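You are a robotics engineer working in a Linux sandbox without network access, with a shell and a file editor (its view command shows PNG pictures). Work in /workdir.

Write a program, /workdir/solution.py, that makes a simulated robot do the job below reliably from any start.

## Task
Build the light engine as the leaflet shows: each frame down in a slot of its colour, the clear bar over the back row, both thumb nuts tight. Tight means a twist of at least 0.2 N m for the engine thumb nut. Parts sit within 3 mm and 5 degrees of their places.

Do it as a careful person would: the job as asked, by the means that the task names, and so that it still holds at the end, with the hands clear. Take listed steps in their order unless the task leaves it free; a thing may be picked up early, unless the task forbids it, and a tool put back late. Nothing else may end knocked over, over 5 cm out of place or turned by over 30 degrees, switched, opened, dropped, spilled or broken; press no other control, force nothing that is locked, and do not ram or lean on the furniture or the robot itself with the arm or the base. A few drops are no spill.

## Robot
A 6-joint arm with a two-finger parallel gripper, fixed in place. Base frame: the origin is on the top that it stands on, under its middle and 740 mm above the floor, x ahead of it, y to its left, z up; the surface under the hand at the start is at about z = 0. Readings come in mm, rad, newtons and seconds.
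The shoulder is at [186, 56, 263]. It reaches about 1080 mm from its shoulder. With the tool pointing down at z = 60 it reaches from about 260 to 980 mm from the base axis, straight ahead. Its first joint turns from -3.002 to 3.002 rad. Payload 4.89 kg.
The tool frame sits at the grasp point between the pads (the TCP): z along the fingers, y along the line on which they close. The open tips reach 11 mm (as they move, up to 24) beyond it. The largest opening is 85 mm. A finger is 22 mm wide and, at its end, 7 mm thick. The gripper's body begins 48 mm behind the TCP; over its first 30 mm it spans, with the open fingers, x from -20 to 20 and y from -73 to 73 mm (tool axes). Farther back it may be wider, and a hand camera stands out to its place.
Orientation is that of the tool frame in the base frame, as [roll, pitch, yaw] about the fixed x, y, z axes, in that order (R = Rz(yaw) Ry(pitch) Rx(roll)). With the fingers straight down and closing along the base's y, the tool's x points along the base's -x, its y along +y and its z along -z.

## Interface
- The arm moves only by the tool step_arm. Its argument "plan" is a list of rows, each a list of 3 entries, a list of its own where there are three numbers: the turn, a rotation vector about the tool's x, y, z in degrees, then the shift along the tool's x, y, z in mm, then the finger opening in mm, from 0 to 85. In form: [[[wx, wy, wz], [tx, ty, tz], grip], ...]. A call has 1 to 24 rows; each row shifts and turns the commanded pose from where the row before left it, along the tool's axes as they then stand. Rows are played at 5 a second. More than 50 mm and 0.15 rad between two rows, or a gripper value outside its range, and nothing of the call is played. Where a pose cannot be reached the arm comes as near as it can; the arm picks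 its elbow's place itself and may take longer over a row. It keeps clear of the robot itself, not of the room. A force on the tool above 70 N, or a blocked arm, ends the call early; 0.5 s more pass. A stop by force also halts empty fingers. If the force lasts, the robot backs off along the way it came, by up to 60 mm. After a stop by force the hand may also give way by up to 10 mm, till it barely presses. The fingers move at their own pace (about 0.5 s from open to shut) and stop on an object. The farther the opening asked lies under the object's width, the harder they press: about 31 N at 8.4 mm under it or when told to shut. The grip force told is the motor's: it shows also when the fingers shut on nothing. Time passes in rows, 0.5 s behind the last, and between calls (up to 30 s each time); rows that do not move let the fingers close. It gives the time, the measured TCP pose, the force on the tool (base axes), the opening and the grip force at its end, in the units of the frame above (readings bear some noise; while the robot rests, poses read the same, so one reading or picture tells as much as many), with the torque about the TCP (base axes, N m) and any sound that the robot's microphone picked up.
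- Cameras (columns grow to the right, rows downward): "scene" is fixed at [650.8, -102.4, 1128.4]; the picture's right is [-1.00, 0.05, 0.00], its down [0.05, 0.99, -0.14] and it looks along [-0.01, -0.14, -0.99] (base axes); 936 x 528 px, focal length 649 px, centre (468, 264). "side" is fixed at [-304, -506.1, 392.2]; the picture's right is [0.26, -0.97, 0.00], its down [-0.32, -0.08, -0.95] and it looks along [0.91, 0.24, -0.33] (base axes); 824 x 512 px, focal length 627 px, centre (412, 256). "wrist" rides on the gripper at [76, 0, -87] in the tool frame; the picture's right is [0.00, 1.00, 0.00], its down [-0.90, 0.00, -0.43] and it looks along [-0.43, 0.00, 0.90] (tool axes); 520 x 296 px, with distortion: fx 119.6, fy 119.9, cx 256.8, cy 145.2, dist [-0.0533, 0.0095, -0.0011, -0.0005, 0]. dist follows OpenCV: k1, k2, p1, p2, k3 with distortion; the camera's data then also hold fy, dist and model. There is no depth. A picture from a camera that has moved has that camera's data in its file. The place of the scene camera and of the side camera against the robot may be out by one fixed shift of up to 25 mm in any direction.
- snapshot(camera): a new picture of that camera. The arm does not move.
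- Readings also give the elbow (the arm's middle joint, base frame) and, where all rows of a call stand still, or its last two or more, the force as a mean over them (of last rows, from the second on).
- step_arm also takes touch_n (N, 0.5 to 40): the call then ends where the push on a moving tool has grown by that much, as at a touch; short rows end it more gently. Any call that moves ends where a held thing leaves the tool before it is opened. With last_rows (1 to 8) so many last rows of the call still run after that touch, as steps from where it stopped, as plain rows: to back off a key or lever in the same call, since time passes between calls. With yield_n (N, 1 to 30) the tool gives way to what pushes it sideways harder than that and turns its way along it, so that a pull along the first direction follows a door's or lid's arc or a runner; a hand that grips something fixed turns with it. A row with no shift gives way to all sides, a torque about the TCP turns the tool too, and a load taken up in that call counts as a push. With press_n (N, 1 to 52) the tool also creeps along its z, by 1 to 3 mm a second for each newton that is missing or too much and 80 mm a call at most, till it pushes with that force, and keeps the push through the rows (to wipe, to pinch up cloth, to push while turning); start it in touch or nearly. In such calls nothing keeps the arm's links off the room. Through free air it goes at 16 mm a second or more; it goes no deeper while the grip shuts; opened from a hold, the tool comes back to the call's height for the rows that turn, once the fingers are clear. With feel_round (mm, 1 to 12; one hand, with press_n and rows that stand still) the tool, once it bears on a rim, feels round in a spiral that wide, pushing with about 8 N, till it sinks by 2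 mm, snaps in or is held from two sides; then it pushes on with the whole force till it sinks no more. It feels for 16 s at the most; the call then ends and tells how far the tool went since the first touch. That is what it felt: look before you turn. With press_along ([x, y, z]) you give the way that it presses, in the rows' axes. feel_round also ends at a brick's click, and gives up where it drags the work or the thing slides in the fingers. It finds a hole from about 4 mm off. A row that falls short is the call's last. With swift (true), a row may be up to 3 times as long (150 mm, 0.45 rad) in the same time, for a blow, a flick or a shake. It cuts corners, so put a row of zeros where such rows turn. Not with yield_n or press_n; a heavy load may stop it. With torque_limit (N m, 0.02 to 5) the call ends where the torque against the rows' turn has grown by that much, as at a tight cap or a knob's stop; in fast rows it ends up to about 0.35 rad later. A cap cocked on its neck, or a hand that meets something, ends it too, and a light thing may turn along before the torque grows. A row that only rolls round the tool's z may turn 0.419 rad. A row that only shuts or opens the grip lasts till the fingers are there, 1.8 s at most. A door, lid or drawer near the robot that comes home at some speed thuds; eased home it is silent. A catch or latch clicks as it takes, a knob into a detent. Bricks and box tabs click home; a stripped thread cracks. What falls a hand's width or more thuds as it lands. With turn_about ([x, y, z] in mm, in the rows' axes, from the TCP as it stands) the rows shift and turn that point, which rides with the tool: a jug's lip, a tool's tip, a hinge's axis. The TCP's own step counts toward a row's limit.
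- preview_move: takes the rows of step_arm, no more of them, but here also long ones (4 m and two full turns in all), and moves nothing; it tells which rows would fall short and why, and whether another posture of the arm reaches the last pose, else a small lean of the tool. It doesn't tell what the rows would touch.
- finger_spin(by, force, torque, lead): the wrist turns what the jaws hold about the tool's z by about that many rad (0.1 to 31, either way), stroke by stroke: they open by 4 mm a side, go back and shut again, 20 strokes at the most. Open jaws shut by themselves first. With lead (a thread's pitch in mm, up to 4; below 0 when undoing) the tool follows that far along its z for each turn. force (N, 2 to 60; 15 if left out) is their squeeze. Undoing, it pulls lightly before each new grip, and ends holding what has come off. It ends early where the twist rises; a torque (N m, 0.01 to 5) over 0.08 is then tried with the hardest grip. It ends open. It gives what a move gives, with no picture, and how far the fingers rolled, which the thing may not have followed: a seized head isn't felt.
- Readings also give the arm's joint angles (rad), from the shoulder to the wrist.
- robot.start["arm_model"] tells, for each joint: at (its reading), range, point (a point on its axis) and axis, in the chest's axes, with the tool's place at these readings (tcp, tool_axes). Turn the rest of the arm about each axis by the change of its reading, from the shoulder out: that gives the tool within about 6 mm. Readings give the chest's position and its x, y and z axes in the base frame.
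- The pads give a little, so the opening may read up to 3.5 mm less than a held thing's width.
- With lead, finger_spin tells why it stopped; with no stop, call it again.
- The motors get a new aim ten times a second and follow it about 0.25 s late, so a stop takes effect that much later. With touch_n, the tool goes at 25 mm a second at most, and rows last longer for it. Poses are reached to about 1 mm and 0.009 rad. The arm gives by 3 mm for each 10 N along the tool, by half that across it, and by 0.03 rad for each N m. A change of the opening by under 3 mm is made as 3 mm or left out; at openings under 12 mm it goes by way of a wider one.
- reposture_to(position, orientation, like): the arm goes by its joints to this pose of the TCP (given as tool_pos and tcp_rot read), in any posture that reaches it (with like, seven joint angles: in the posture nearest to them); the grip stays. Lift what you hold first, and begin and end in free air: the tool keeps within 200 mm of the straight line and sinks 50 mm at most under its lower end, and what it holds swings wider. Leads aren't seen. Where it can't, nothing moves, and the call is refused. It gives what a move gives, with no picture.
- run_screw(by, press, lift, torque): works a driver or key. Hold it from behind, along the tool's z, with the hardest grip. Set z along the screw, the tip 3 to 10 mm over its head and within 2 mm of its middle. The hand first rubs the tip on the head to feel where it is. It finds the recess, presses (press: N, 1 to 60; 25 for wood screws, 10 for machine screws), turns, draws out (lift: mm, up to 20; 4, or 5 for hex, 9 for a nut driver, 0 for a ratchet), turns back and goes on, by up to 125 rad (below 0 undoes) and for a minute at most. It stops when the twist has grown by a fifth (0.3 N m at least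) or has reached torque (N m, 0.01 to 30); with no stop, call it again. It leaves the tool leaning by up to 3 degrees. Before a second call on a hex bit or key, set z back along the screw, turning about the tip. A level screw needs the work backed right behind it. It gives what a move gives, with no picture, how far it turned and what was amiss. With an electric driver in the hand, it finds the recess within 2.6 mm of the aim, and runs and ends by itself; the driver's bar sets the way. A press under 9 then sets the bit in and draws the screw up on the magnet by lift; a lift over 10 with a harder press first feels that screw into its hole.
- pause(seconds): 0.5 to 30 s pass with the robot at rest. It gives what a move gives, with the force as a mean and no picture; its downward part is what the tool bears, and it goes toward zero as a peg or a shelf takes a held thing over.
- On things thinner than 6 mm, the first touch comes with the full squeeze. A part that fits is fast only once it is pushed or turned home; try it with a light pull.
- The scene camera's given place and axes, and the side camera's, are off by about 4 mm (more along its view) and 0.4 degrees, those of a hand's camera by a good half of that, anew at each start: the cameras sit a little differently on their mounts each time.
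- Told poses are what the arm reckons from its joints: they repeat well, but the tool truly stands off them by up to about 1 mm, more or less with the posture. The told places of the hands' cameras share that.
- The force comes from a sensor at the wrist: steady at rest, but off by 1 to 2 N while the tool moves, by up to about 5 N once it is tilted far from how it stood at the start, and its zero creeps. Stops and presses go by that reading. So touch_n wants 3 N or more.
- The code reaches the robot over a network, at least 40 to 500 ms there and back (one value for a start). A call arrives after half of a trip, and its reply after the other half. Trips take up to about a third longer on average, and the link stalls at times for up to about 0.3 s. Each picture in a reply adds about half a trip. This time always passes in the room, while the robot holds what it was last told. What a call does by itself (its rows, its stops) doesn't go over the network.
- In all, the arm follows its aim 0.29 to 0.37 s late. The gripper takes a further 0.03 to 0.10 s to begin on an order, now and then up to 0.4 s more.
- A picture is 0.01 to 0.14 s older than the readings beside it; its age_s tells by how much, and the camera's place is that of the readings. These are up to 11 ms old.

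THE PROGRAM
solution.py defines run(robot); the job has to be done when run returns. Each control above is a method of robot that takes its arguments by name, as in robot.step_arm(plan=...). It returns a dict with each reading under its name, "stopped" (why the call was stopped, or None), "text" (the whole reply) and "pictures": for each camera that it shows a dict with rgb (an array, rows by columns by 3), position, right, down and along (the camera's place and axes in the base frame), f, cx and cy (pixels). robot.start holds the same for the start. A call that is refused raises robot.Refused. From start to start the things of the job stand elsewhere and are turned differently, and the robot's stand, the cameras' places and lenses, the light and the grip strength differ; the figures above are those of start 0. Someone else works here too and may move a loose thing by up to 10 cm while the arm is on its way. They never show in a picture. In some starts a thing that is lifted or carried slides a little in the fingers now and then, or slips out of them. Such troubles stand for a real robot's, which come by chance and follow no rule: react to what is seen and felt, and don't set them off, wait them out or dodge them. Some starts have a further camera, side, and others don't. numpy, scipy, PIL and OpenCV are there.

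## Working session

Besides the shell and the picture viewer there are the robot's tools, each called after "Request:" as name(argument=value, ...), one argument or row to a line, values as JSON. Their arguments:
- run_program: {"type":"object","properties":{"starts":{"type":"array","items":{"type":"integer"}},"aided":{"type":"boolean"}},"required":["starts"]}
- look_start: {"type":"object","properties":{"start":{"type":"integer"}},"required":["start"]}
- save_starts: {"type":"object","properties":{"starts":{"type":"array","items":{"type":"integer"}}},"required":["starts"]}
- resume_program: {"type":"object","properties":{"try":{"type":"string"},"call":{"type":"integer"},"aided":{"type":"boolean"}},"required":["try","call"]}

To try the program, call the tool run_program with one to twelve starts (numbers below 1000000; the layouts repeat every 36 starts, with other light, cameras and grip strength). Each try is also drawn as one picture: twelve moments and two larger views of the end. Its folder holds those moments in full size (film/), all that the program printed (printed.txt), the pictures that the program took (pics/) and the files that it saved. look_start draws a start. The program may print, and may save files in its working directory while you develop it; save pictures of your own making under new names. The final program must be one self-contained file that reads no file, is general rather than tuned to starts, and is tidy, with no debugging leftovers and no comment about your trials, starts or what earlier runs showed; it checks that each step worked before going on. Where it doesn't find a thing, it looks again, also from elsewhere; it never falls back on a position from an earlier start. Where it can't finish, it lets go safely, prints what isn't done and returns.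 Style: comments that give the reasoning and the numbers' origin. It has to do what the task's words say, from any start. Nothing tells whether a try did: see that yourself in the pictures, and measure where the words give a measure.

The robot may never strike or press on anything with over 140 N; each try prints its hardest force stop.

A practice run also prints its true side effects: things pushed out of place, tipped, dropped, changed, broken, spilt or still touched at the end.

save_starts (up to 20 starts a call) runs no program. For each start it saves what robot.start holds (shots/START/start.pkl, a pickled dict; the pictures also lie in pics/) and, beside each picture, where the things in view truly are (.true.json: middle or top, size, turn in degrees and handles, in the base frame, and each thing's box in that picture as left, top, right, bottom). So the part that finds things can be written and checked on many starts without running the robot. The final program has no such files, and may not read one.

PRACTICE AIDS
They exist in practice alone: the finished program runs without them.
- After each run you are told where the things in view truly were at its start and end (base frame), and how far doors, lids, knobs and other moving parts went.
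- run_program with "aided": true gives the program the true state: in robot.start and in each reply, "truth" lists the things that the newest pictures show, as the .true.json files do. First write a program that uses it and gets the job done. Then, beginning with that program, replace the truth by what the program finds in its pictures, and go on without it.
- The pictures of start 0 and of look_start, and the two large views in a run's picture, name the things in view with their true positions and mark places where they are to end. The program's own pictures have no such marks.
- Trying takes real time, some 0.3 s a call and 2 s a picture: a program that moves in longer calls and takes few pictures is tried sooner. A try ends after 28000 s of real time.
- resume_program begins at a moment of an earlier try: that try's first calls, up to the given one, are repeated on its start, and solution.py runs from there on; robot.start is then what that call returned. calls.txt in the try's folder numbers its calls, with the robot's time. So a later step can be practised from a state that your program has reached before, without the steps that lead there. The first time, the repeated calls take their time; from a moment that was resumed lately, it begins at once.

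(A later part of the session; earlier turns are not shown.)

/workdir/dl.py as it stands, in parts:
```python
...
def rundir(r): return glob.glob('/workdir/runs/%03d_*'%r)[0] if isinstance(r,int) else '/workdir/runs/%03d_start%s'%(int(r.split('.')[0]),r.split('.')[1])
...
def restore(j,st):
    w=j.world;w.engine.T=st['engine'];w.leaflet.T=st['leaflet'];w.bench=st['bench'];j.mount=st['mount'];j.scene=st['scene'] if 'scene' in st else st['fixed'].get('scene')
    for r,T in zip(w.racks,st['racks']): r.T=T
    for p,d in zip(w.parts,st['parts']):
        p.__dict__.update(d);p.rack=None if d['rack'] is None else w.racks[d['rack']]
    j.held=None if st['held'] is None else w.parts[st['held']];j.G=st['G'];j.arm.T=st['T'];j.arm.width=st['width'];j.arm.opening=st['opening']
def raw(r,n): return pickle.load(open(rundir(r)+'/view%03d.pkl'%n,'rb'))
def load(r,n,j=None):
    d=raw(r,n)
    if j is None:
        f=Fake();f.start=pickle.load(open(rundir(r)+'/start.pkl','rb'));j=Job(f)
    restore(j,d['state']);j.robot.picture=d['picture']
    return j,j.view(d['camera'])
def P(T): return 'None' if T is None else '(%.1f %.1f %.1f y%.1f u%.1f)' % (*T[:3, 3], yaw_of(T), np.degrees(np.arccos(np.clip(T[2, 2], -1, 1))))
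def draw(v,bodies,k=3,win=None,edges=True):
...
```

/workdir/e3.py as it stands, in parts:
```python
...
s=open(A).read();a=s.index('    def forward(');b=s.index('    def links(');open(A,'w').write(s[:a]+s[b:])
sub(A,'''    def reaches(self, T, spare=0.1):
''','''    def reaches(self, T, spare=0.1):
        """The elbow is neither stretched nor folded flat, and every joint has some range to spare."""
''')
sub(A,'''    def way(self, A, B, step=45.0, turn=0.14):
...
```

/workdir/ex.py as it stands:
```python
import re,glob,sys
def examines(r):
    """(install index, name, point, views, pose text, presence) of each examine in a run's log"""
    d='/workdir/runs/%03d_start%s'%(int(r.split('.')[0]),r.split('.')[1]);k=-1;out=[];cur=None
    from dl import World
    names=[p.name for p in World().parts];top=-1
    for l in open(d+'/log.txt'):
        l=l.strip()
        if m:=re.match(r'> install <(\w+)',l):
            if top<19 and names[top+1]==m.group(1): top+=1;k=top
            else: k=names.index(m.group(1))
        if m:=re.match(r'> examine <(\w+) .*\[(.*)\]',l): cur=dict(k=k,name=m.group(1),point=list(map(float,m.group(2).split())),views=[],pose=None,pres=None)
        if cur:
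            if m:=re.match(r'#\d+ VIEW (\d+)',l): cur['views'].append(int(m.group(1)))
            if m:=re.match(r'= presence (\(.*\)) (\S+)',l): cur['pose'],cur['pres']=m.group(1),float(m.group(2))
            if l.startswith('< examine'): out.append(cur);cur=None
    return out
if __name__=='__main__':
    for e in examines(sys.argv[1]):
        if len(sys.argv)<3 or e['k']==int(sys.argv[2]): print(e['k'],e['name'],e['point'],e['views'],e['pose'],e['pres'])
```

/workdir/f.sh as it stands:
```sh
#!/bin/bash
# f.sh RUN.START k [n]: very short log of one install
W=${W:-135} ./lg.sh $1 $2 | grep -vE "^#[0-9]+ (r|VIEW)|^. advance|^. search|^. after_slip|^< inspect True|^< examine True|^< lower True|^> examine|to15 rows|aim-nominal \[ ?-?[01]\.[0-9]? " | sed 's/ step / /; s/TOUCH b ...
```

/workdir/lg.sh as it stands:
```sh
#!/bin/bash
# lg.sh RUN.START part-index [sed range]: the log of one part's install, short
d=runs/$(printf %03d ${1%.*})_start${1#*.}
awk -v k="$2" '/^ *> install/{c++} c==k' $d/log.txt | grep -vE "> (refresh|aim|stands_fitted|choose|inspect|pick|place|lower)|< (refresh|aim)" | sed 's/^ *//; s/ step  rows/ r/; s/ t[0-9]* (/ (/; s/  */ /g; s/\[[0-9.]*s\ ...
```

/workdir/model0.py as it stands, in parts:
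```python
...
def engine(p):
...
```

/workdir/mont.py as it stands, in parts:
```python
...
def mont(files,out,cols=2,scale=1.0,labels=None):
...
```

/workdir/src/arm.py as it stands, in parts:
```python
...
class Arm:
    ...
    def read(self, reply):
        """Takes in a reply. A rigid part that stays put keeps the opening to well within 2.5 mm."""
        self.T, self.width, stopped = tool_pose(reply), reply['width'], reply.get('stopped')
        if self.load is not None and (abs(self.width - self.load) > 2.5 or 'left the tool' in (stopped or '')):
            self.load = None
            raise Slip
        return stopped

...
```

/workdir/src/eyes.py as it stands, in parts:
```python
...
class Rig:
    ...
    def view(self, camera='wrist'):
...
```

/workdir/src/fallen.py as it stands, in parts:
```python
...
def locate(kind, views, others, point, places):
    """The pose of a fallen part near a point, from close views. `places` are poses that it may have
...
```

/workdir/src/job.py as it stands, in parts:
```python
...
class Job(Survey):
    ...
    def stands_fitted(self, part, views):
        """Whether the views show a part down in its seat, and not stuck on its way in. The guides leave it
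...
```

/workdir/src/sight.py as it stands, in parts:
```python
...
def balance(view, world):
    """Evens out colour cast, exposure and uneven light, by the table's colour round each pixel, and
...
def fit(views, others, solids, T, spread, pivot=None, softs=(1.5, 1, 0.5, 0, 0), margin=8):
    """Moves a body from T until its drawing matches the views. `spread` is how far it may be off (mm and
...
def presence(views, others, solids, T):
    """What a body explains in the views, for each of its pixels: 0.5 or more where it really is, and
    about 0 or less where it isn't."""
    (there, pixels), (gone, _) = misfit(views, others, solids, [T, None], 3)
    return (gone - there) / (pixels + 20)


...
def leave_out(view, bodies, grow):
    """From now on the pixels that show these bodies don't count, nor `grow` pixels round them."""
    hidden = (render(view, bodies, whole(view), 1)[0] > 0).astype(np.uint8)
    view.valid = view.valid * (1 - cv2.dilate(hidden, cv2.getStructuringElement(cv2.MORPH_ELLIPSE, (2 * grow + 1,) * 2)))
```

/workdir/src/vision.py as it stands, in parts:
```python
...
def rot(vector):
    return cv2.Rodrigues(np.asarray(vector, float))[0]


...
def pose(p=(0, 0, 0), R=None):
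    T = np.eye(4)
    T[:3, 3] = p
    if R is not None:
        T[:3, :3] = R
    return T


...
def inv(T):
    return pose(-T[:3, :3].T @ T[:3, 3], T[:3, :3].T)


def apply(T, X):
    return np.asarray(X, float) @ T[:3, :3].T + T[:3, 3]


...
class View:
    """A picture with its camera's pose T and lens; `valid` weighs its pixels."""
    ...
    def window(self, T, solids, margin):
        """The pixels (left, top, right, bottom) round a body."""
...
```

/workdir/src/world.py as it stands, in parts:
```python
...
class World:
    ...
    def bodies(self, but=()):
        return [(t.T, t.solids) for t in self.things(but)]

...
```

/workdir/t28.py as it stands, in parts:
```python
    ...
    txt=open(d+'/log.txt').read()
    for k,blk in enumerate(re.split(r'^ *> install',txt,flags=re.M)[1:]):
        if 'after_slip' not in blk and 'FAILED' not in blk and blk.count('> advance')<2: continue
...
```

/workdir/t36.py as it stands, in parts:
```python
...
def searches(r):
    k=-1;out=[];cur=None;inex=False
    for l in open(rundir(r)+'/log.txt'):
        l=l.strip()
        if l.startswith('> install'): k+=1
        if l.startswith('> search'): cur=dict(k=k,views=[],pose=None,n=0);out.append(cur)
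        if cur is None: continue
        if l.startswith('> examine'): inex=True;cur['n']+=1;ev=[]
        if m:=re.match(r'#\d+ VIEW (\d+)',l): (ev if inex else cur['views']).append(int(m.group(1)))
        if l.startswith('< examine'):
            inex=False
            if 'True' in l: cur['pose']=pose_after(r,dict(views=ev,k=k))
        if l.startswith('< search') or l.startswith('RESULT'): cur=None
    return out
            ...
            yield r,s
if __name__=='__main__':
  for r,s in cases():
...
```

Request:
run_program(
  starts=[43,104,70],
)

```text
start 43: the program ran to its end; ended at 1405 s after 768 calls; force stops 0; side effects: none; picture: runs/034_start43/film.png
truly, at the start (base frame, mm): relay lens middle [855.0, -212.0, 26.0], turned -170.0 degrees; red picture panel middle [861.0, -247.0, 31.0], turned -170.0 degrees; fold mirror middle [867.0, -283.0, 26.0], turned -170.0 degrees; purple dichroic mirror middle [873.0, -318.0, 26.0], turned -170.0 degrees; fold mirror middle [879.0, -354.0, 26.0], turned -170.0 degrees; relay lens middle [885.0, -389.0, 26.0], turned -170.0 degrees; green picture panel middle [891.0, -425.0, 31.0], turned -170.0 degrees; lens array middle [286.0, -216.0, 26.0], turned -165.0 degrees; fold mirror middle [296.0, -250.0, 26.0], turned -165.0 degrees; blue picture panel middle [305.0, -285.0, 31.0], turned -165.0 degrees; polarising plate middle [315.0, -320.0, 26.0], turned -165.0 degrees; yellow dichroic mirror middle [324.0, -355.0, 26.0], turned -165.0 degrees; lens array middle [334.0, -389.0, 26.0], turned -165.0 degrees; condenser lens middle [343.0, -424.0, 26.0], turned -165.0 degrees; combining prism middle [864.0, -137.0, 17.0], turned -145.0 degrees; flanged zoom lens middle [159.0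, -400.0, 24.0], turned -107.0 degrees
truly, at the end (base frame, mm): relay lens middle [690.0, -457.0, 32.0], turned 90.0 degrees; red picture panel middle [686.0, -380.0, 37.0], turned 89.0 degrees; fold mirror middle [576.0, -380.0, 32.0], turned -135.0 degrees; purple dichroic mirror middle [652.0, -456.0, 32.0], turned -135.0 degrees; fold mirror middle [728.0, -380.0, 32.0], turned 135.0 degrees; relay lens middle [728.0, -418.0, 32.0], turned 180.0 degrees; green picture panel middle [652.0, -414.0, 37.0], turned 180.0 degrees; lens array middle [462.0, -457.0, 32.0], turned -90.0 degrees; fold mirror middle [728.0, -457.0, 32.0], turned -135.0 degrees; blue picture panel middle [618.0, -381.0, 37.0], turned -90.0 degrees; polarising plate middle [514.0, -457.0, 32.0], turned -90.0 degrees; yellow dichroic mirror middle [576.0, -456.0, 32.0], turned -135.0 degrees; lens array middle [488.0, -456.0, 32.0], turned -89.0 degrees; condenser lens middle [540.0, -456.0, 32.0], turned -90.0 degrees; combining prism middle [652.0, -380.0, 29.0], turned -180.0 degrees; flanged zoom lens middle [652.0, -316.0, 36.0], turned -180.0 degrees
The green part has slipped from the fingers and is sought.
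The blue part has slipped from the fingers and is sought.
Done: every part is in its place and both thumb nuts are tight.

start 104: the program ran to its end; ended at 1051 s after 629 calls; force stops 0; side effects: none; picture: runs/034_start104/film.png
truly, at the start (base frame, mm): relay lens middle [200.0, -385.0, 26.0], turned -5.0 degrees; red picture panel middle [203.0, -349.0, 31.0], turned -5.0 degrees; fold mirror middle [206.0, -313.0, 26.0], turned -5.0 degrees; purple dichroic mirror middle [208.0, -277.0, 26.0], turned -5.0 degrees; fold mirror middle [211.0, -242.0, 26.0], turned -5.0 degrees; relay lens middle [214.0, -206.0, 26.0], turned -5.0 degrees; green picture panel middle [217.0, -170.0, 31.0], turned -5.0 degrees; lens array middle [700.0, -460.0, 26.0], turned -9.0 degrees; fold mirror middle [706.0, -424.0, 26.0], turned -9.0 degrees; blue picture panel middle [711.0, -389.0, 31.0], turned -9.0 degrees; polarising plate middle [717.0, -353.0, 26.0], turned -9.0 degrees; yellow dichroic mirror middle [722.0, -318.0, 26.0], turned -9.0 degrees; lens array middle [728.0, -282.0, 26.0], turned -9.0 degrees; condenser lens middle [733.0, -246.0, 26.0], turned -9.0 degrees; combining prism middle [187.0, -463.0, 17.0], turned -148.0 degrees; flanged zoom lens middle [868.0, -264.0, 24.0], turned 86.0 degrees
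truly, at the end (base frame, mm): relay lens middle [322.0, -232.0, 32.0], turned 0.0 degrees; red picture panel middle [364.0, -270.0, 37.0], turned 90.0 degrees; fold mirror middle [322.0, -270.0, 32.0], turned -46.0 degrees; purple dichroic mirror middle [398.0, -194.0, 32.0], turned 45.0 degrees; fold mirror middle [474.0, -270.0, 32.0], turned 45.0 degrees; relay lens middle [360.0, -194.0, 32.0], turned -90.0 degrees; green picture panel middle [398.0, -236.0, 37.0], turned 0.0 degrees; lens array middle [588.0, -194.0, 32.0], turned 90.0 degrees; fold mirror middle [322.0, -194.0, 32.0], turned 45.0 degrees; blue picture panel middle [432.0, -270.0, 37.0], turned -90.0 degrees; polarising plate middle [536.0, -194.0, 32.0], turned -90.0 degrees; yellow dichroic mirror middle [475.0, -194.0, 32.0], turned 45.0 degrees; lens array middle [562.0, -194.0, 32.0], turned -90.0 degrees; condenser lens middle [510.0, -194.0, 32.0], turned -89.0 degrees; combining prism middle [398.0, -270.0, 29.0], turned -90.0 degrees; flanged zoom lens middle [398.0, -334.0, 36.0], turned 0.0 degrees
Not done, as the nut part is not to be found; not fitted: nut, nut; thumb nuts tight: 0 of 2.

start 70: the program ran to its end; ended at 1241 s after 620 calls; force stops 0; side effects: none; picture: runs/034_start70/film.png
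truly, at the start (base frame, mm): relay lens middle [254.0, -408.0, 26.0], turned 0.0 degrees; red picture panel middle [254.0, -372.0, 31.0], turned 0.0 degrees; fold mirror middle [254.0, -336.0, 26.0], turned 0.0 degrees; purple dichroic mirror middle [254.0, -300.0, 26.0], turned 0.0 degrees; fold mirror middle [254.0, -264.0, 26.0], turned 0.0 degrees; relay lens middle [254.0, -228.0, 26.0], turned 0.0 degrees; green picture panel middle [254.0, -192.0, 31.0], turned 0.0 degrees; lens array middle [746.0, -473.0, 26.0], turned 4.0 degrees; fold mirror middle [743.0, -437.0, 26.0], turned 4.0 degrees; blue picture panel middle [741.0, -401.0, 31.0], turned 4.0 degrees; polarising plate middle [739.0, -365.0, 26.0], turned 4.0 degrees; yellow dichroic mirror middle [736.0, -329.0, 26.0], turned 4.0 degrees; lens array middle [734.0, -294.0, 26.0], turned 4.0 degrees; condenser lens middle [731.0, -258.0, 26.0], turned 4.0 degrees; combining prism middle [98.0, -364.0, 17.0], turned 30.0 degrees; flanged zoom lens middle [776.0, -124.0, 24.0], turned -114.0 degrees
truly, at the end (base frame, mm): relay lens middle [371.0, -231.0, 32.0], turned 0.0 degrees; red picture panel middle [413.0, -270.0, 37.0], turned 90.0 degrees; fold mirror middle [371.0, -270.0, 32.0], turned -44.0 degrees; purple dichroic mirror middle [446.0, -194.0, 32.0], turned 45.0 degrees; fold mirror middle [523.0, -270.0, 32.0], turned 45.0 degrees; relay lens middle [409.0, -193.0, 32.0], turned 90.0 degrees; green picture panel middle [447.0, -236.0, 37.0], turned 0.0 degrees; lens array middle [611.0, -193.0, 32.0], turned 90.0 degrees; fold mirror middle [371.0, -194.0, 32.0], turned 45.0 degrees; blue picture panel middle [481.0, -270.0, 37.0], turned -90.0 degrees; polarising plate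 middle [585.0, -193.0, 32.0], turned 90.0 degrees; yellow dichroic mirror middle [523.0, -194.0, 32.0], turned 45.0 degrees; lens array middle [637.0, -194.0, 32.0], turned 90.0 degrees; condenser lens middle [559.0, -193.0, 32.0], turned -90.0 degrees; combining prism middle [447.0, -270.0, 29.0], turned -90.0 degrees; flanged zoom lens middle [447.0, -333.0, 36.0], turned 0.0 degrees
The prism part has slipped from the fingers and is sought.
Done: every part is in its place and both thumb nuts are tight.
```

```bash
cd /workdir && cat ds.py; echo; W=150 ./lg.sh 34.104 19 | grep -vE "^#[0-9]+ (r|VIEW)" | head -70; grep -n "spot\|leaflet" runs/034_start104/log.txt | cut -c1-260 | head -20
```

```text
from dl import *
from ex import examines
import re
def pose_after(r,e):
    """the pose that an examine gave, from the next saved view's state"""
    for n in range(e['views'][-1]+1,e['views'][-1]+3):
        try: T=raw(r,n)['state']['parts'][e['k']]['T']
        except Exception: return None
        if T is not None: return T
def views_of(r,e):
    j=None;vs=[]
    for n in e['views']:
        j,v=load(r,n,j)
        if j.world.leaflet.T is not None: leave_out(v,[(j.world.leaflet.T,j.world.leaflet.solids)],3)
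        balance(v,j.world);vs.append(v)
    return j,vs
RUNS=['26.%d'%s for s in (1,2,5,6,9,11,16,17,19,20)]+['28.%d'%s for s in (54,8,13,22)]

> install <nut (295.1 -146.0 0.0 y14.0 u0.0)>
> watch_leaflet 
> settle_leaflet [View]
< settle_leaflet None 
= leaflet (467.9 -145.4 -0.0 y7.2 u0.0)
< watch_leaflet None 
> advance <nut (295.1 -146.0 0.0 y14.0 u0.0)> (287.3 -194.7 63.0 y0.1 u0.0)
< choose None 
> relocate <nut (295.1 -146.0 0.0 y14.0 u0.0)> [ 295.1 -146. 10. ]
> examine <nut None> [ 295.1 -146. 10. ]
= presence (277.3 -142.6 52.9 y-57.1 u38.7) -0.02
< examine False 
< relocate None 
< advance None 
> advance <nut None> (287.3 -194.7 63.0 y0.1 u0.0)
> search <nut None>
= peaks [[ 318.3 -229.4 22.1] [ 368.3 -269.4 40. ] [ 393.3 -234.4 40. ] [ 468.3 -189.4 40. ]]
> examine <nut None> [ 318.3 -229.4 22.1] 0.70
= presence (311.2 -235.4 21.7 y-4.9 u79.4) -0.01
< examine False 
> examine <nut None> [ 368.3 -269.4 40. ] 0.70
= presence (376.9 -270.5 24.8 y93.8 u90.0) 0.39
< examine False 
= peaks [[ 313.3 -224.4 22. ] [ 363.3 -264.4 40. ] [ 393.3 -229.4 22. ] [ 358.3 -184.4 40. ] [ 468.3 -189.4 40. ]]
> examine <nut None> [ 393.3 -229.4 22. ] 0.70
= presence (394.3 -240.8 32.2 y91.3 u179.4) 0.37
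< examine False 
> examine <nut None> [ 358.3 -184.4 40. ] 0.70
= presence (353.3 -170.6 71.0 y-76.3 u98.4) -0.21
< examine False 
= peaks [[ 313.3 -224.4 22. ] [ 363.3 -259.4 40. ] [ 23.3 -264.4 30. ] [ 393.3 -229.4 22. ] [ 358.3 -184.4 40. ] [ 468.3 -189.4 40. ]]
> examine <nut None> [ 23.3 -264.4 30. ] 0.70
= NOROUTE (60.8 -331.2 92.0 y119.2 u155.1) (62.7 -242.4 171.7 y-150.8 u175.0)
= NOROUTE (60.8 -331.2 92.0 y119.2 u155.1) (68.4 -265.0 171.7 y179.2 u175.0)
= presence (22.2 -259.8 39.1 y-125.6 u120.1) -0.19
< examine False 
> examine <nut None> [ 468.3 -189.4 40. ] 0.70
= presence (480.4 -182.2 72.5 y-1.4 u147.2) -0.14
< examine False 
= peaks [[ 315.4 -224.4 22. ] [ 30.4 -259.4 30. ] [ 365.4 -259.4 40. ] [ 355.4 -179.4 40. ] [ 455.4 -179.4 40. ]]
> examine <nut None> [ 315.4 -224.4 22. ] 0.45
= presence (327.9 -248.3 23.7 y-65.7 u86.5) -0.03
< examine False 
> examine <nut None> [ 30.4 -259.4 30. ] 0.45
= NOROUTE (45.0 -268.3 177.7 y-30.1 u165.0) (67.7 -325.3 91.5 y119.5 u155.0)
= NOROUTE (45.0 -268.3 177.7 y-30.1 u165.0) (29.5 -360.5 145.9 y89.5 u155.0)
= NOROUTE (45.0 -268.3 177.7 y-30.1 u165.0) (80.2 -347.4 145.9 y119.5 u155.0)
= presence (27.1 -269.7 38.9 y-31.5 u174.6) -0.33
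< examine False 
= NOROUTE (75.1 -259.5 172.0 y179.7 u175.1) (91.6 -531.0 140.0 y179.7 u180.0)
= NOROUTE (75.1 -259.5 172.0 y179.7 u175.1) (91.6 -531.0 180.0 y179.7 u180.0)
= NOROUTE (75.1 -259.5 172.0 y179.7 u175.1) (71.8 -510.9 140.0 y-90.3 u180.0)
= NOROUTE (75.1 -259.5 172.0 y179.7 u175.1) (138.3 -531.3 124.7 y179.7 u160.0)
= peaks [[ 315.4 -224.4 22. ] [ 30.4 -259.4 30. ] [ 365.4 -264.4 40. ] [ 395.4 -234.4 40. ] [ 355.4 -179.4 40. ] [ 455.4 -179.4 40. ]]
> examine <nut None> [ 365.4 -264.4 40. ] 0.45
= presence (346.6 -273.5 25.3 y-104.4 u90.0) 0.12
< examine False 
> examine <nut None> [ 395.4 -234.4 40. ] 0.45
= presence (393.3 -247.9 25.2 y139.4 u88.5) -0.09
< examine False 
= peaks [[ 320.4 -229.4 22.1] [ 25.4 -259.4 30. ] [ 365.4 -264.4 40. ] [ 355.4 -179.4 40. ] [ 455.4 -179.4 40. ]]
> examine <nut None> [ 355.4 -179.4 40. ] 0.45
= presence (357.9 -168.6 24.1 y77.3 u83.6) -0.20
< examine False 
> examine <nut None> [ 455.4 -179.4 40. ] 0.45
= presence (470.5 -154.0 65.0 y12.9 u81.2) 0.10
< examine False 
= peaks [[ 320.4 -229.4 22.1] [ 365.4 -264.4 40. ] [ 25.4 -259.4 30. ] [ 355.4 -179.4 40. ] [ 455.4 -179.4 40. ]]
> undone 
< undone not fitted: nut, nut; thumb nuts tight: 0 of 2 
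15:  > settle_leaflet [View View View View View]
16:  < settle_leaflet None [0.8s]
17:= leaflet (459.2 -93.2 -0.0 y2.1 u0.0)
18:  = spot {<rack None>:(718.9 -353.4 0.0 y171.0 u0.0) <nut None>:(295.1 -146.0 0.0 y14.0 u0.0) <prism None>:(188.3 -464.2 0.0 y123.0 u0.0) <bar None>:(414.2 -552.9 0.0 y132.0 u0.0) <nut None>:(29.7 -271.0 0.0 y8.0 u0.0) <fan None>:(726.8 -122.2 0.0 y42.0 u0.
53:  > watch_leaflet 
55:    > settle_leaflet [View]
56:    < settle_leaflet None [0.3s]
57:= leaflet (463.5 -137.8 -0.0 y2.9 u0.0)
58:  < watch_leaflet None [0.3s]
99:  > watch_leaflet 
101:    > settle_leaflet [View]
102:    < settle_leaflet None [0.4s]
103:= leaflet (465.0 -139.1 -0.0 y5.0 u0.0)
104:  < watch_leaflet None [0.4s]
144:  > watch_leaflet 
146:    > settle_leaflet [View]
147:    < settle_leaflet None [0.3s]
148:= leaflet (464.8 -137.5 -0.0 y4.7 u0.0)
149:  < watch_leaflet None [0.3s]
192:  > watch_leaflet 
```

```bash
cd /workdir && W=150 ./f.sh 34.43 18 60; echo ------; W=150 ./f.sh 34.70 18 60
```

```text
> install <bar (631 -190 -0 y-174 u0)>
> watch_leaflet 
< watch_leaflet None 
< choose Move(w14 (631 -190 30 y-174 u180) o28 -> (598 -456 82 y-180 u180) o28 engine) 
= presence (631 -189 -0 y-174 u0) 1.07
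#673 to5 (631 -189 30 y-175 u179) F [-0 -0 0.7] w27 
< pick True 
> insert Move(w14 (631 -189 30 y-174 u180) o28 -> (598 -456 82 y-180 u180) o28 engine)
> enter (599 -457 84 y-179 u179) 18.50
#682 to6 (598 -457 107 y-179 u179) F [ 0. -0 -0.3] w14 
#683 to8 (600 -457 99 y-179 u179) F [0. 0 1.1] w14 STOP 10: T
#684 to8 (599 -457 99 y-179 u179) F [0 0 1.7] w14 STOP 5: T
#685 pr9,fe3 (598 -457 82 y-179 u178) F [-0 0. 1. ] w14 STOP 2: it sank and bears again, or is held time: 978 tool_pos: [59
#686 to8 (598 -457 82 y-179 u178) F [-0 0 0.6] w14 STOP 3: T
< enter True 
< stands_fitted True 
< insert True 
< install None 
> fasten <nut (561 -262 0 y-11 u0)>
------
> install <bar (496 -490 -0 y169 u0)>
> watch_leaflet 
> settle_leaflet [View]
< settle_leaflet None 
= leaflet (465 -130 -0 y2 u0)
< watch_leaflet None 
< choose Move(w14 (496 -490 30 y-10 u180) o28 -> (498 -194 82 y0 u180) o28 engine) 
= presence (502 -488 -0 y169 u0) 0.98
#527 to5 (502 -489 30 y-10 u179) F [-0 0 0.1] w27 
< pick True 
> insert Move(w14 (502 -488 30 y-10 u180) o28 -> (498 -194 82 y0 u180) o28 engine)
> enter (499 -193 83 y0 u179) 18.50
#535 to6 (500 -194 106 y0 u179) F [ 0 0 -0.2] w14 
#536 to8 (500 -193 100 y0 u179) F [0. 0 1.5] w14 STOP 8: T
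#537 to8 (500 -193 100 y0 u179) F [0 0 1.1] w14 STOP 4: T
#538 pr9,fe3 (501 -193 91 y0 u175) F [ 0. -0 -0.6] w14 STOP 2: it sank and bears again, or is held time: 804 tool_pos: [501
#539 to8 (501 -193 83 y0 u175) F [0 0 1.3] w14 STOP 9: T
< enter True 
< stands_fitted True 
< insert True 
< install None 
> fasten <nut (180 -173 0 y-8 u0)>
```

```bash
cd /workdir && cat dl.py; grep -n -B3 "= leaflet" runs/034_start104/log.txt | grep -E "VIEW|= leaflet" | sed 's/^[0-9]*[-:] *//' | tr '\n' ' '
```

```text
import sys,glob,pickle,time; sys.path.insert(0,'/workdir/src')
from job import *
from mont import mont
cv2.setNumThreads(1)
np.set_printoptions(suppress=True,precision=2,linewidth=200)
DEG=np.array([1,1,1,57.3,57.3,57.3])
def rundir(r): return glob.glob('/workdir/runs/%03d_*'%r)[0] if isinstance(r,int) else '/workdir/runs/%03d_start%s'%(int(r.split('.')[0]),r.split('.')[1])
class Fake:
    def snapshot(s,camera): return {'pictures':{camera:s.picture}}
def restore(j,st):
    w=j.world;w.engine.T=st['engine'];w.leaflet.T=st['leaflet'];w.bench=st['bench'];j.mount=st['mount'];j.scene=st['scene'] if 'scene' in st else st['fixed'].get('scene')
    for r,T in zip(w.racks,st['racks']): r.T=T
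    for p,d in zip(w.parts,st['parts']):
        p.__dict__.update(d);p.rack=None if d['rack'] is None else w.racks[d['rack']]
    j.held=None if st['held'] is None else w.parts[st['held']];j.G=st['G'];j.arm.T=st['T'];j.arm.width=st['width'];j.arm.opening=st['opening']
def raw(r,n): return pickle.load(open(rundir(r)+'/view%03d.pkl'%n,'rb'))
def load(r,n,j=None):
    d=raw(r,n)
    if j is None:
        f=Fake();f.start=pickle.load(open(rundir(r)+'/start.pkl','rb'));j=Job(f)
    restore(j,d['state']);j.robot.picture=d['picture']
    return j,j.view(d['camera'])
def P(T): return 'None' if T is None else '(%.1f %.1f %.1f y%.1f u%.1f)' % (*T[:3, 3], yaw_of(T), np.degrees(np.arccos(np.clip(T[2, 2], -1, 1))))
def draw(v,bodies,k=3,win=None,edges=True):
    win=win or whole(v);x0,y0,x1,y1=win
    im=cv2.resize(np.clip(v.rgb[y0:y1,x0:x1],0,255).astype(np.uint8),None,fx=k,fy=k,interpolation=cv2.INTER_CUBIC)
    if edges:
        lab=render(v,bodies,win,k)[0];e=np.zeros(lab.shape,bool);e[1:]|=lab[1:]!=lab[:-1];e[:,1:]|=lab[:,1:]!=lab[:,:-1]
        im[e]=(im[e]*0.4+np.array((255,0,255))*0.6)
        m=cv2.resize(v.valid[y0:y1,x0:x1],None,fx=k,fy=k,interpolation=cv2.INTER_NEAREST)==0;im[m]=im[m]//2+np.array((0,0,60),np.uint8)
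    return im[:,:,::-1].copy()
= leaflet (459.2 -93.2 -0.0 y2.1 u0.0) #26 VIEW 10 scene = leaflet (463.5 -137.8 -0.0 y2.9 u0.0) #50 VIEW 14 scene = leaflet (465.0 -139.1 -0.0 y5.0 u0.0) #73 VIEW 18 scene = leaflet (464.8 -137.5 -0.0 y4.7 u0.0) #99 VIEW 22 scene = leaflet (466.5 -140.5 -0.0 y6.0 u0.0) #123 VIEW 26 scene = leaflet (466.0 -141.1 -0.0 y5.9 u0.0) #147 VIEW 30 scene = leaflet (465.1 -138.4 -0.0 y5.0 u0.0) #170 VIEW 34 scene = leaflet (464.8 -137.7 -0.0 y4.7 u0.0) #196 VIEW 38 scene = leaflet (471.0 -150.8 -0.0 y8.8 u0.0) #219 VIEW 42 scene = leaflet (468.0 -144.2 -0.0 y7.6 u0.0) #242 VIEW 46 scene = leaflet (466.2 -140.5 -0.0 y6.0 u0.0) #266 VIEW 50 scene = leaflet (465.0 -138.0 -0.0 y4.9 u0.0) #291 VIEW 54 scene = leaflet (464.8 -137.3 -0.0 y4.7 u0.0) #314 VIEW 58 scene = leaflet (466.5 -143.9 -0.0 y5.6 u0.0) #337 VIEW 62 scene = leaflet (473.8 -139.7 -0.0 y8.8 u0.0) #361 VIEW 66 scene = leaflet (476.8 -135.0 -0.0 y9.9 u0.0) #387 VIEW 70 scene = leaflet (477.9 -134.6 -0.0 y10.4 u0.0) #410 VIEW 74 scene = leaflet (480.2 -161.3 -0.0 y10.3 u0.0) #443 VIEW 80 scene = leaflet (476.4 -156.8 -0.0 y10.8 u0.0) #468 VIEW 84 scene = leaflet (467.9 -145.4 -0.0 y7.2 u0.0) 
```

```bash
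cd /workdir && export OMP_NUM_THREADS=1 OPENBLAS_NUM_THREADS=1 && cat > u1.py <<'E'
from dl import *
ims=[]
for n in (1,10,14,84):
    j,v=load('34.104',n)
    st=raw('34.104',n+1 if n>1 else 8)['state']; 
    if n==1: restore(j,st); j.scene=st['scene']; v.T=st['scene']
    L=st['leaflet']; print(n,P(L), v.h,v.w)
    ims.append(draw(v,[(L,j.world.leaflet.solids),(j.world.engine.T,j.world.engine.solids[:1])],2,(280,0,680,260)))
mont(ims,'v/a.png',2,1)
E
python3 u1.py
```

```text
1 (459.2 -93.2 -0.0 y2.1 u0.0) 528 936
10 (463.5 -137.8 -0.0 y2.9 u0.0) 528 936
14 (465.0 -139.1 -0.0 y5.0 u0.0) 528 936
84 (467.9 -145.4 -0.0 y7.2 u0.0) 528 936
```

View /workdir/v/a.png

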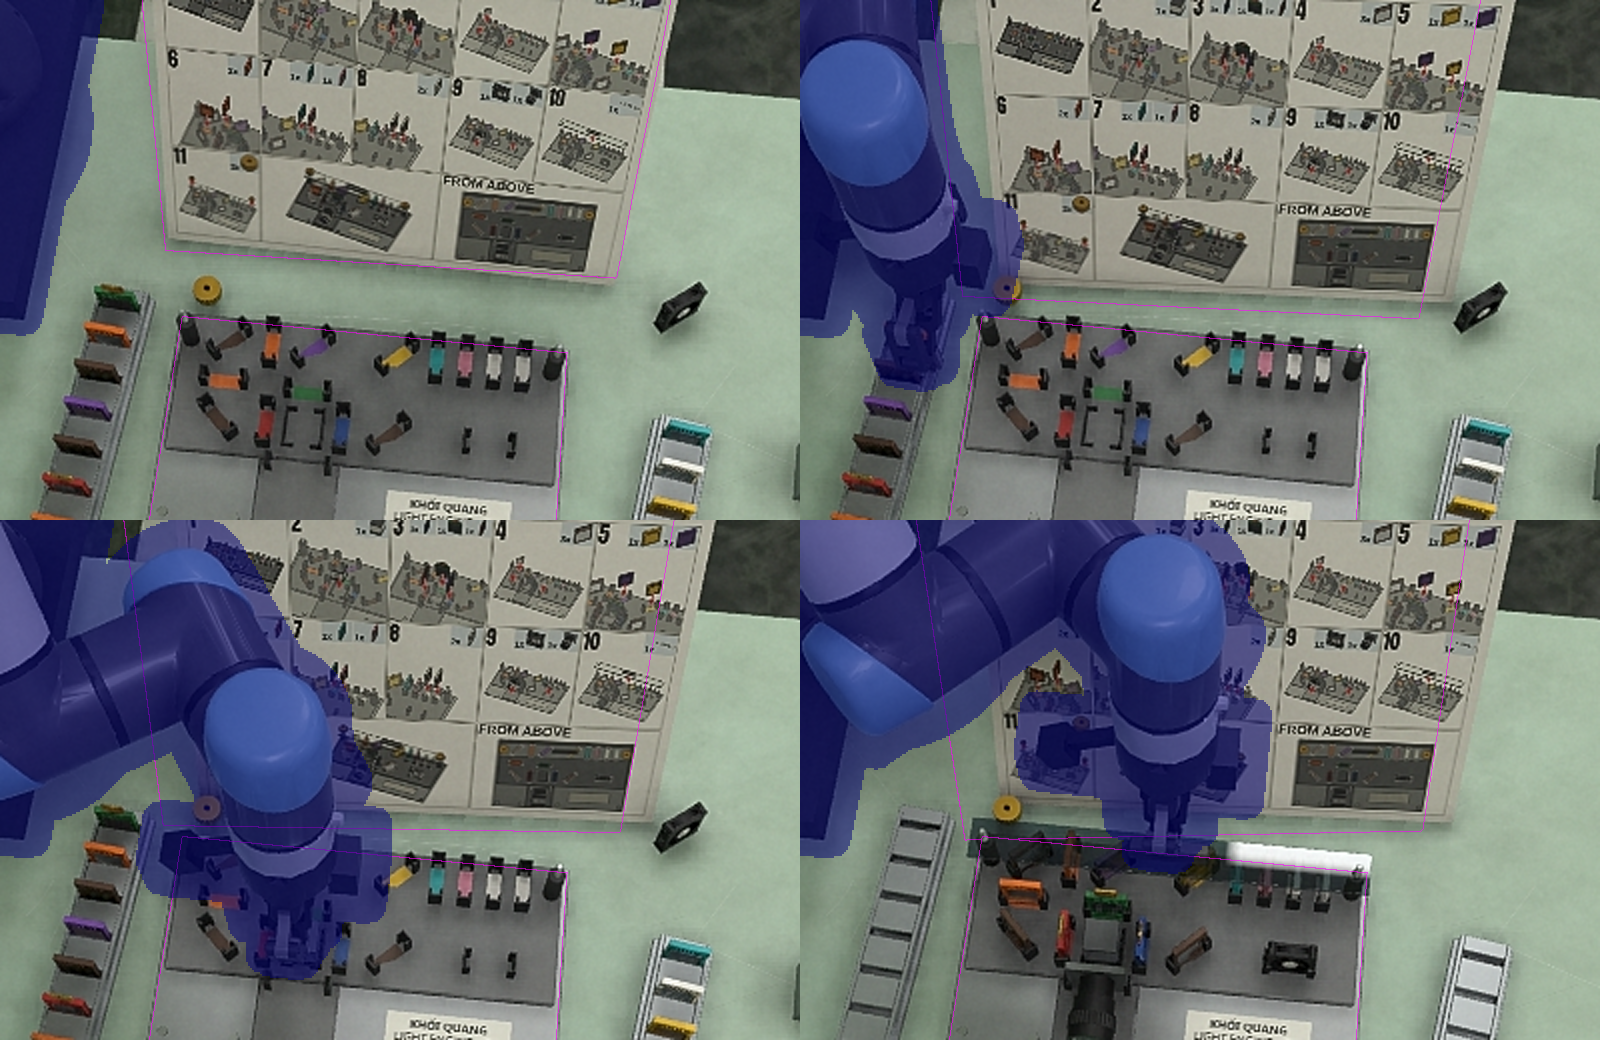

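```bash
cd /workdir && export OMP_NUM_THREADS=1 OPENBLAS_NUM_THREADS=1 && grep -n "VIEW" runs/034_start43/log.txt | tail -14 | tr '\n' ' '; cat > u2.py <<'E'
from dl import *
import json
def pic(d,n,cam='wrist'):
    j=json.load(open(f'{d}/pics/{n:03d}_{cam}.json'));j['rgb']=cv2.imread(f'{d}/pics/{n:03d}_{cam}.png')[:,:,::-1].copy();return j
def replay(j,d,n,width):
    p=pic(d,n);v=View(p)
    # tool pose from camera pose
    j.arm.T=v.T@inv(j.CAM);j.arm.width=width;j.robot.picture=p
    return j.view()
def setup(r,n):
    j,v=load(r,n);d=raw(r,n);j.CAM=inv(d['state']['T'])@View(d['picture']).T
    return j
if __name__=='__main__':
    import re
    log=open(rundir('34.43')+'/log.txt').read()
    blk=re.split(r'^ *> install',log,flags=re.M)[18]
    n=int(re.findall(r'VIEW (\d+)',blk)[-1]);j=setup('34.43',n);w=j.world;bar=w.parts[17];seat=w.engine.T@bar.seat
    print(P(bar.T),P(seat));d='runs/033_start43';ims=[]
    for k in (497,507,510,514,517,524):
        v=replay(j,d,k,28 if k>497 else 14);print(k,P(j.arm.T))
        bar.T=seat
        if k==507: print('fitted',j.stands_fitted(bar,[v]))
        v.rgb=255*(v.rgb/255)**0.7
        win=v.window(seat,bar.solids,10);cx=(win[0]+win[2])//2;win=(max(0,cx-80),0,min(520,cx+80),210)
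        ims.append(draw(v,[(seat,bar.solids)],4,win))
    mont(ims,'v/a.png',3,0.85)
E
python3 u2.py
```

```text
1107:    #661 VIEW 98 wrist 1153:      #667 VIEW 99 wrist 1172:        #680 VIEW 100 wrist 1185:      #689 VIEW 101 wrist 1201:        #695 VIEW 102 wrist 1219:          #707 VIEW 103 wrist 1232:        #716 VIEW 104 wrist 1247:    #726 VIEW 105 wrist 1262:        #732 VIEW 106 wrist 1281:          #745 VIEW 107 wrist 1291:        #751 VIEW 108 wrist 1306:    #761 VIEW 109 wrist 1315:    #765 VIEW 110 wrist 1317:    #768 VIEW 111 wrist (598.8 -456.6 52.5 y-180.0 u0.0) (598.8 -456.6 52.5 y-180.0 u0.0)
497 (599.4 -456.7 111.3 y-179.7 u179.5)
507 (597.5 -458.0 135.9 y-179.5 u176.8)
fitted False
510 (570.2 -456.6 224.6 y-179.5 u165.0)
514 (624.3 -471.1 224.5 y-29.3 u164.7)
517 (613.8 -431.4 224.1 y60.4 u165.2)
524 (563.4 -491.1 133.4 y0.8 u179.7)
```

View /workdir/v/a.png

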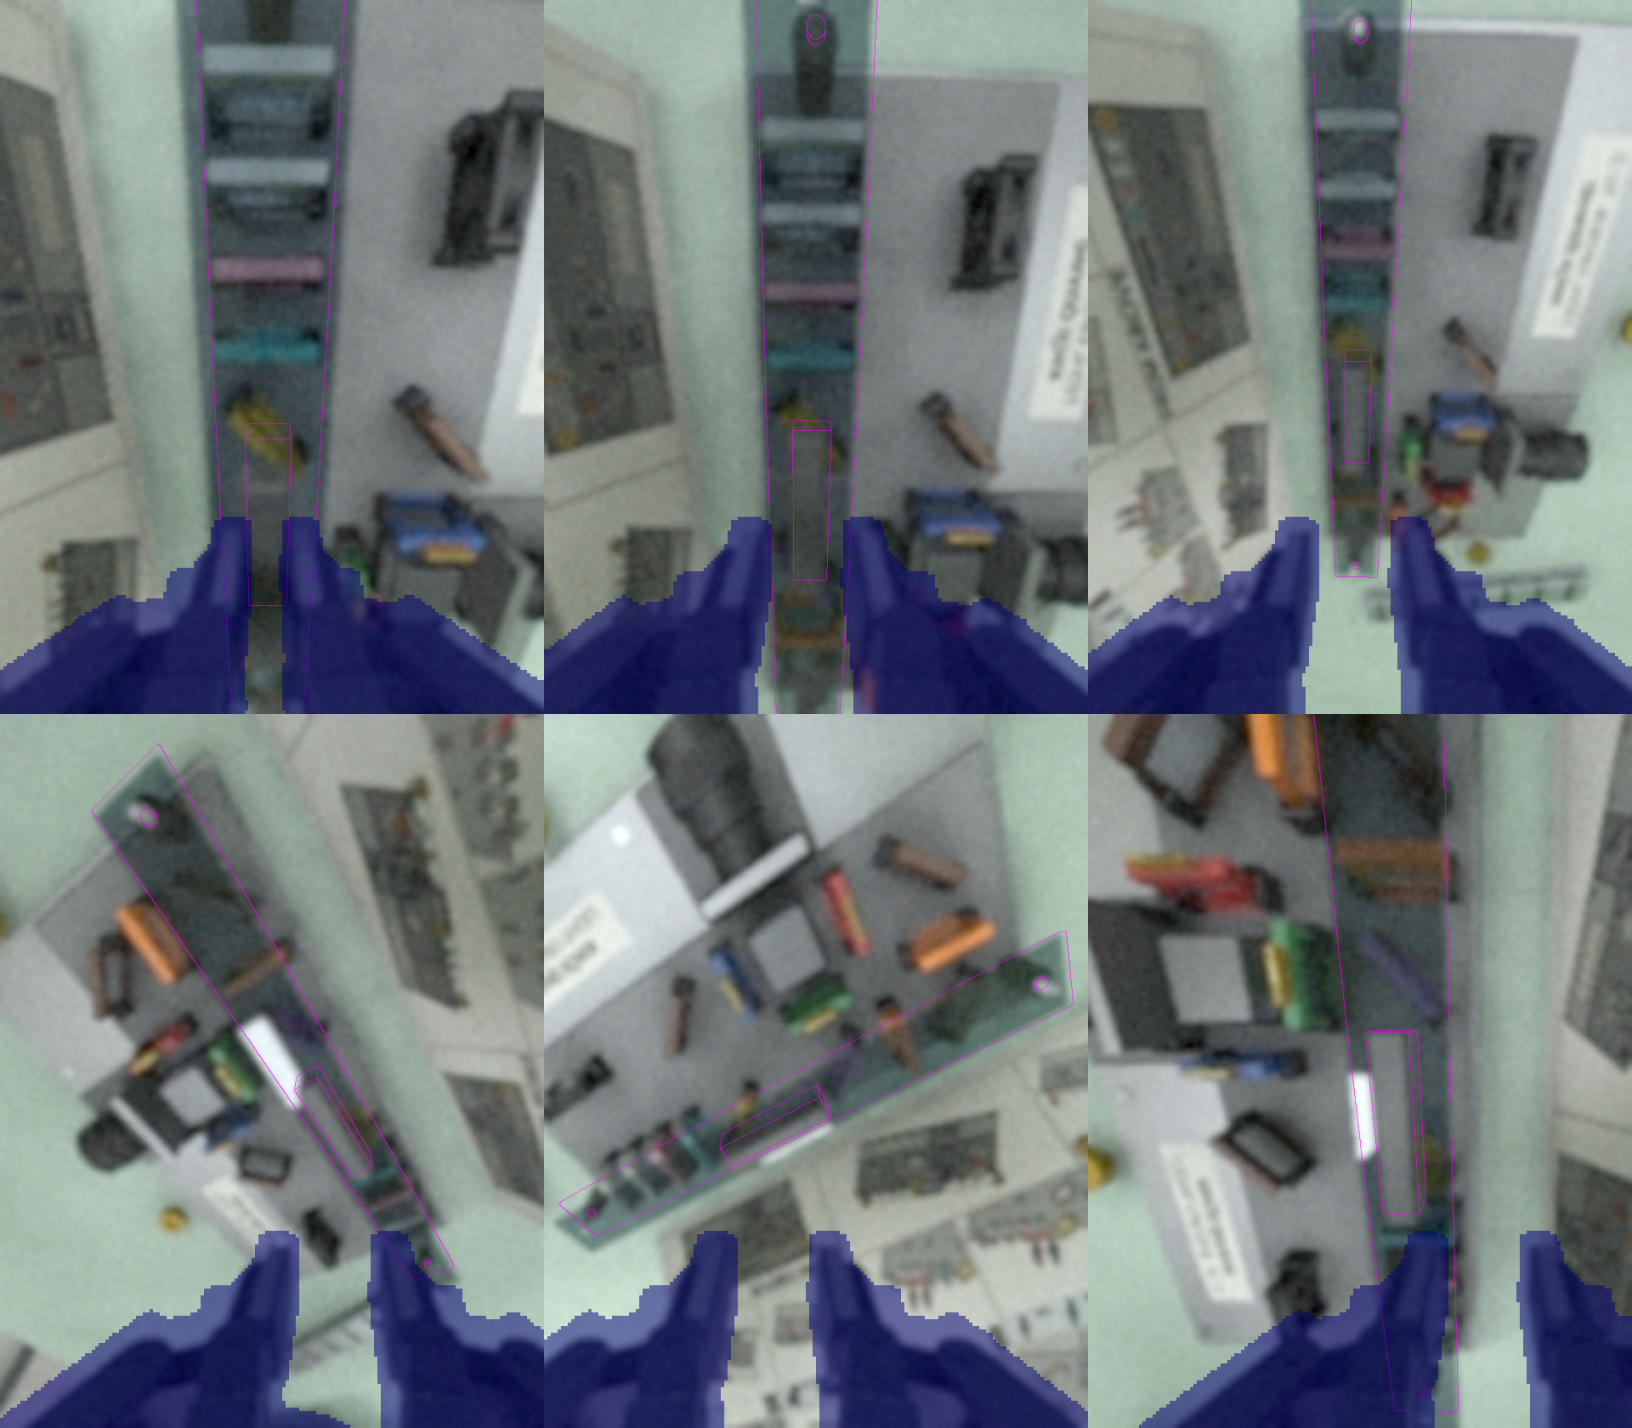

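```bash
cd /workdir && cat > u3.py <<'E'
import glob,re
for d in sorted(glob.glob('runs/0[23]*/log.txt')):
    txt=open(d).read()
    for blk in re.split(r'^ *> install',txt,flags=re.M)[1:]:
        if not blk.startswith(' <bar'): continue
        out=[]
        for m in re.finditer(r'> enter \((\S+) (\S+) (\S+) y(\S+) u(\S+)\).*?< enter (\w+)',blk,flags=re.S):
            x,y,z,yaw=map(float,m.groups()[:4]);s=[]
            for r in list(re.finditer(r'#\d+ step (\S*) rows\d+ t\d+ \((\S+) (\S+) (\S+) y(\S+) u(\S+)\)',m.group(0)))[2:]:
                s.append(('F%.1f,%.1f,u%.0f:'%(float(r.group(2))-x,float(r.group(3))-y,180-float(r.group(6))) if 'fe' in r.group(1) else '')+'%.0f'%(float(r.group(4))-z))
            out.append(' '.join(s)+' '+m.group(6)[0])
        if out: print(d.split('/')[1],' | '.join(out),re.findall(r'< stands_fitted (\w)',blk))
E
python3 u3.py
```

```text
026_start16 -1 T ['T']
026_start17 -3 T ['T']
026_start19 3 3 T ['T']
026_start2 -2 T ['T']
026_start20 -3 T ['T']
026_start6 -2 T ['T']
026_start9 -2 T ['T']
027_start32 -2 T ['T']
027_start33 8 8 T ['F']
027_start37 -1 T ['T']
028_start13 15 15 F-2.0,-0.1,u0:-2 -2 T ['T']
028_start22 -0 T ['T']
028_start8 16 -1 T ['T']
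029_start23 -1 T ['T']
029_start24 16 16 F-2.2,0.9,u30:-1 -2 T ['T']
029_start26 -2 T ['T']
029_start27 -1 T ['T']
031_start28 -1 T ['T']
031_start29 -1 T ['T']
031_start30 -2 T ['T']
031_start31 -2 T ['T']
034_start104 -2 T ['T']
034_start43 15 15 F-1.2,0.3,u2:-2 -2 T ['T']
034_start70 17 17 F1.6,0.7,u5:8 -0 T ['T']
```

```bash
cd /workdir && export OMP_NUM_THREADS=1 OPENBLAS_NUM_THREADS=1 && cat > u4.py <<'E'
from u2 import *
import re
log=open(rundir('34.43')+'/log.txt').read()
blk=re.split(r'^ *> install',log,flags=re.M)[18]
n=int(re.findall(r'VIEW (\d+)',blk)[-1]);j=setup('34.43',n);w=j.world;bar=w.parts[17];seat=w.engine.T@bar.seat
bar.T=None;bar.fitted=False
d='runs/033_start43'
for ks in ((510,514,517),(533,536,539)):
    vs=[]
    for k in ks:
        v=replay(j,d,k,28);leave_out(v,[(w.leaflet.T,w.leaflet.solids)],3);balance(v,w);vs.append(v)
    T=locate(bar.kind,vs,w.bodies(),apply(seat,bar.kind.centre),[seat]);print(P(T),presence(vs,w.bodies(),bar.solids,T))
    for s in (-1,0,1):
        S=seat@(pose((s*164,0,0),rot([0,s*0.056,0]))@pose((-s*164,0,0)) if s else pose((0,0,18.5)))
        T=fit(vs,w.bodies(),bar.solids,S,(3,3,2,2,1,1),pose(apply(S,bar.kind.centre)),(3,2,2,1,0.5,0))[0]
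        print(s,P(S),P(T),presence(vs,w.bodies(),bar.solids,T),apply(inv(seat)@T,[(-164,0,0),(164,0,0)]).ravel())
E
python3 u4.py
```

```text
(594.7 -459.0 58.5 y-179.1 u0.0) 0.7072967678421056
-1 (599.0 -456.6 61.7 y-180.0 u3.2) (595.9 -458.6 62.6 y-179.2 u2.8) 0.8425927258905354 [-160.99   -0.17    2.89  166.66    4.22   17.24]
0 (598.8 -456.6 71.0 y-180.0 u0.0) (595.6 -458.9 64.8 y-179.3 u1.7) 0.7845247894484715 [-160.78    0.5     7.35  167.05    4.18   17.18]
1 (598.5 -456.6 61.7 y-180.0 u3.2) (595.1 -458.8 62.8 y-179.2 u1.8) 0.8265859860826721 [-160.29    0.03    5.62  167.55    4.36   14.96]
(597.5 -457.0 60.5 y179.8 u0.0) 0.5888208660328025
-1 (599.0 -456.6 61.7 y-180.0 u3.2) (602.7 -458.1 62.7 y-179.6 u3.1) 0.7366817277807346 [-167.65    0.29    1.56  159.89    2.76   18.81]
0 (598.8 -456.6 71.0 y-180.0 u0.0) (602.7 -458.3 65.0 y-179.6 u2.5) 0.7089160725959317 [-167.83    0.71    6.25  159.92    2.75   18.84]
1 (598.5 -456.6 61.7 y-180.0 u3.2) (601.2 -458.1 62.8 y-179.7 u2.3) 0.7172189950936195 [-166.3     0.8     4.52  161.49    2.33   16.04]
```

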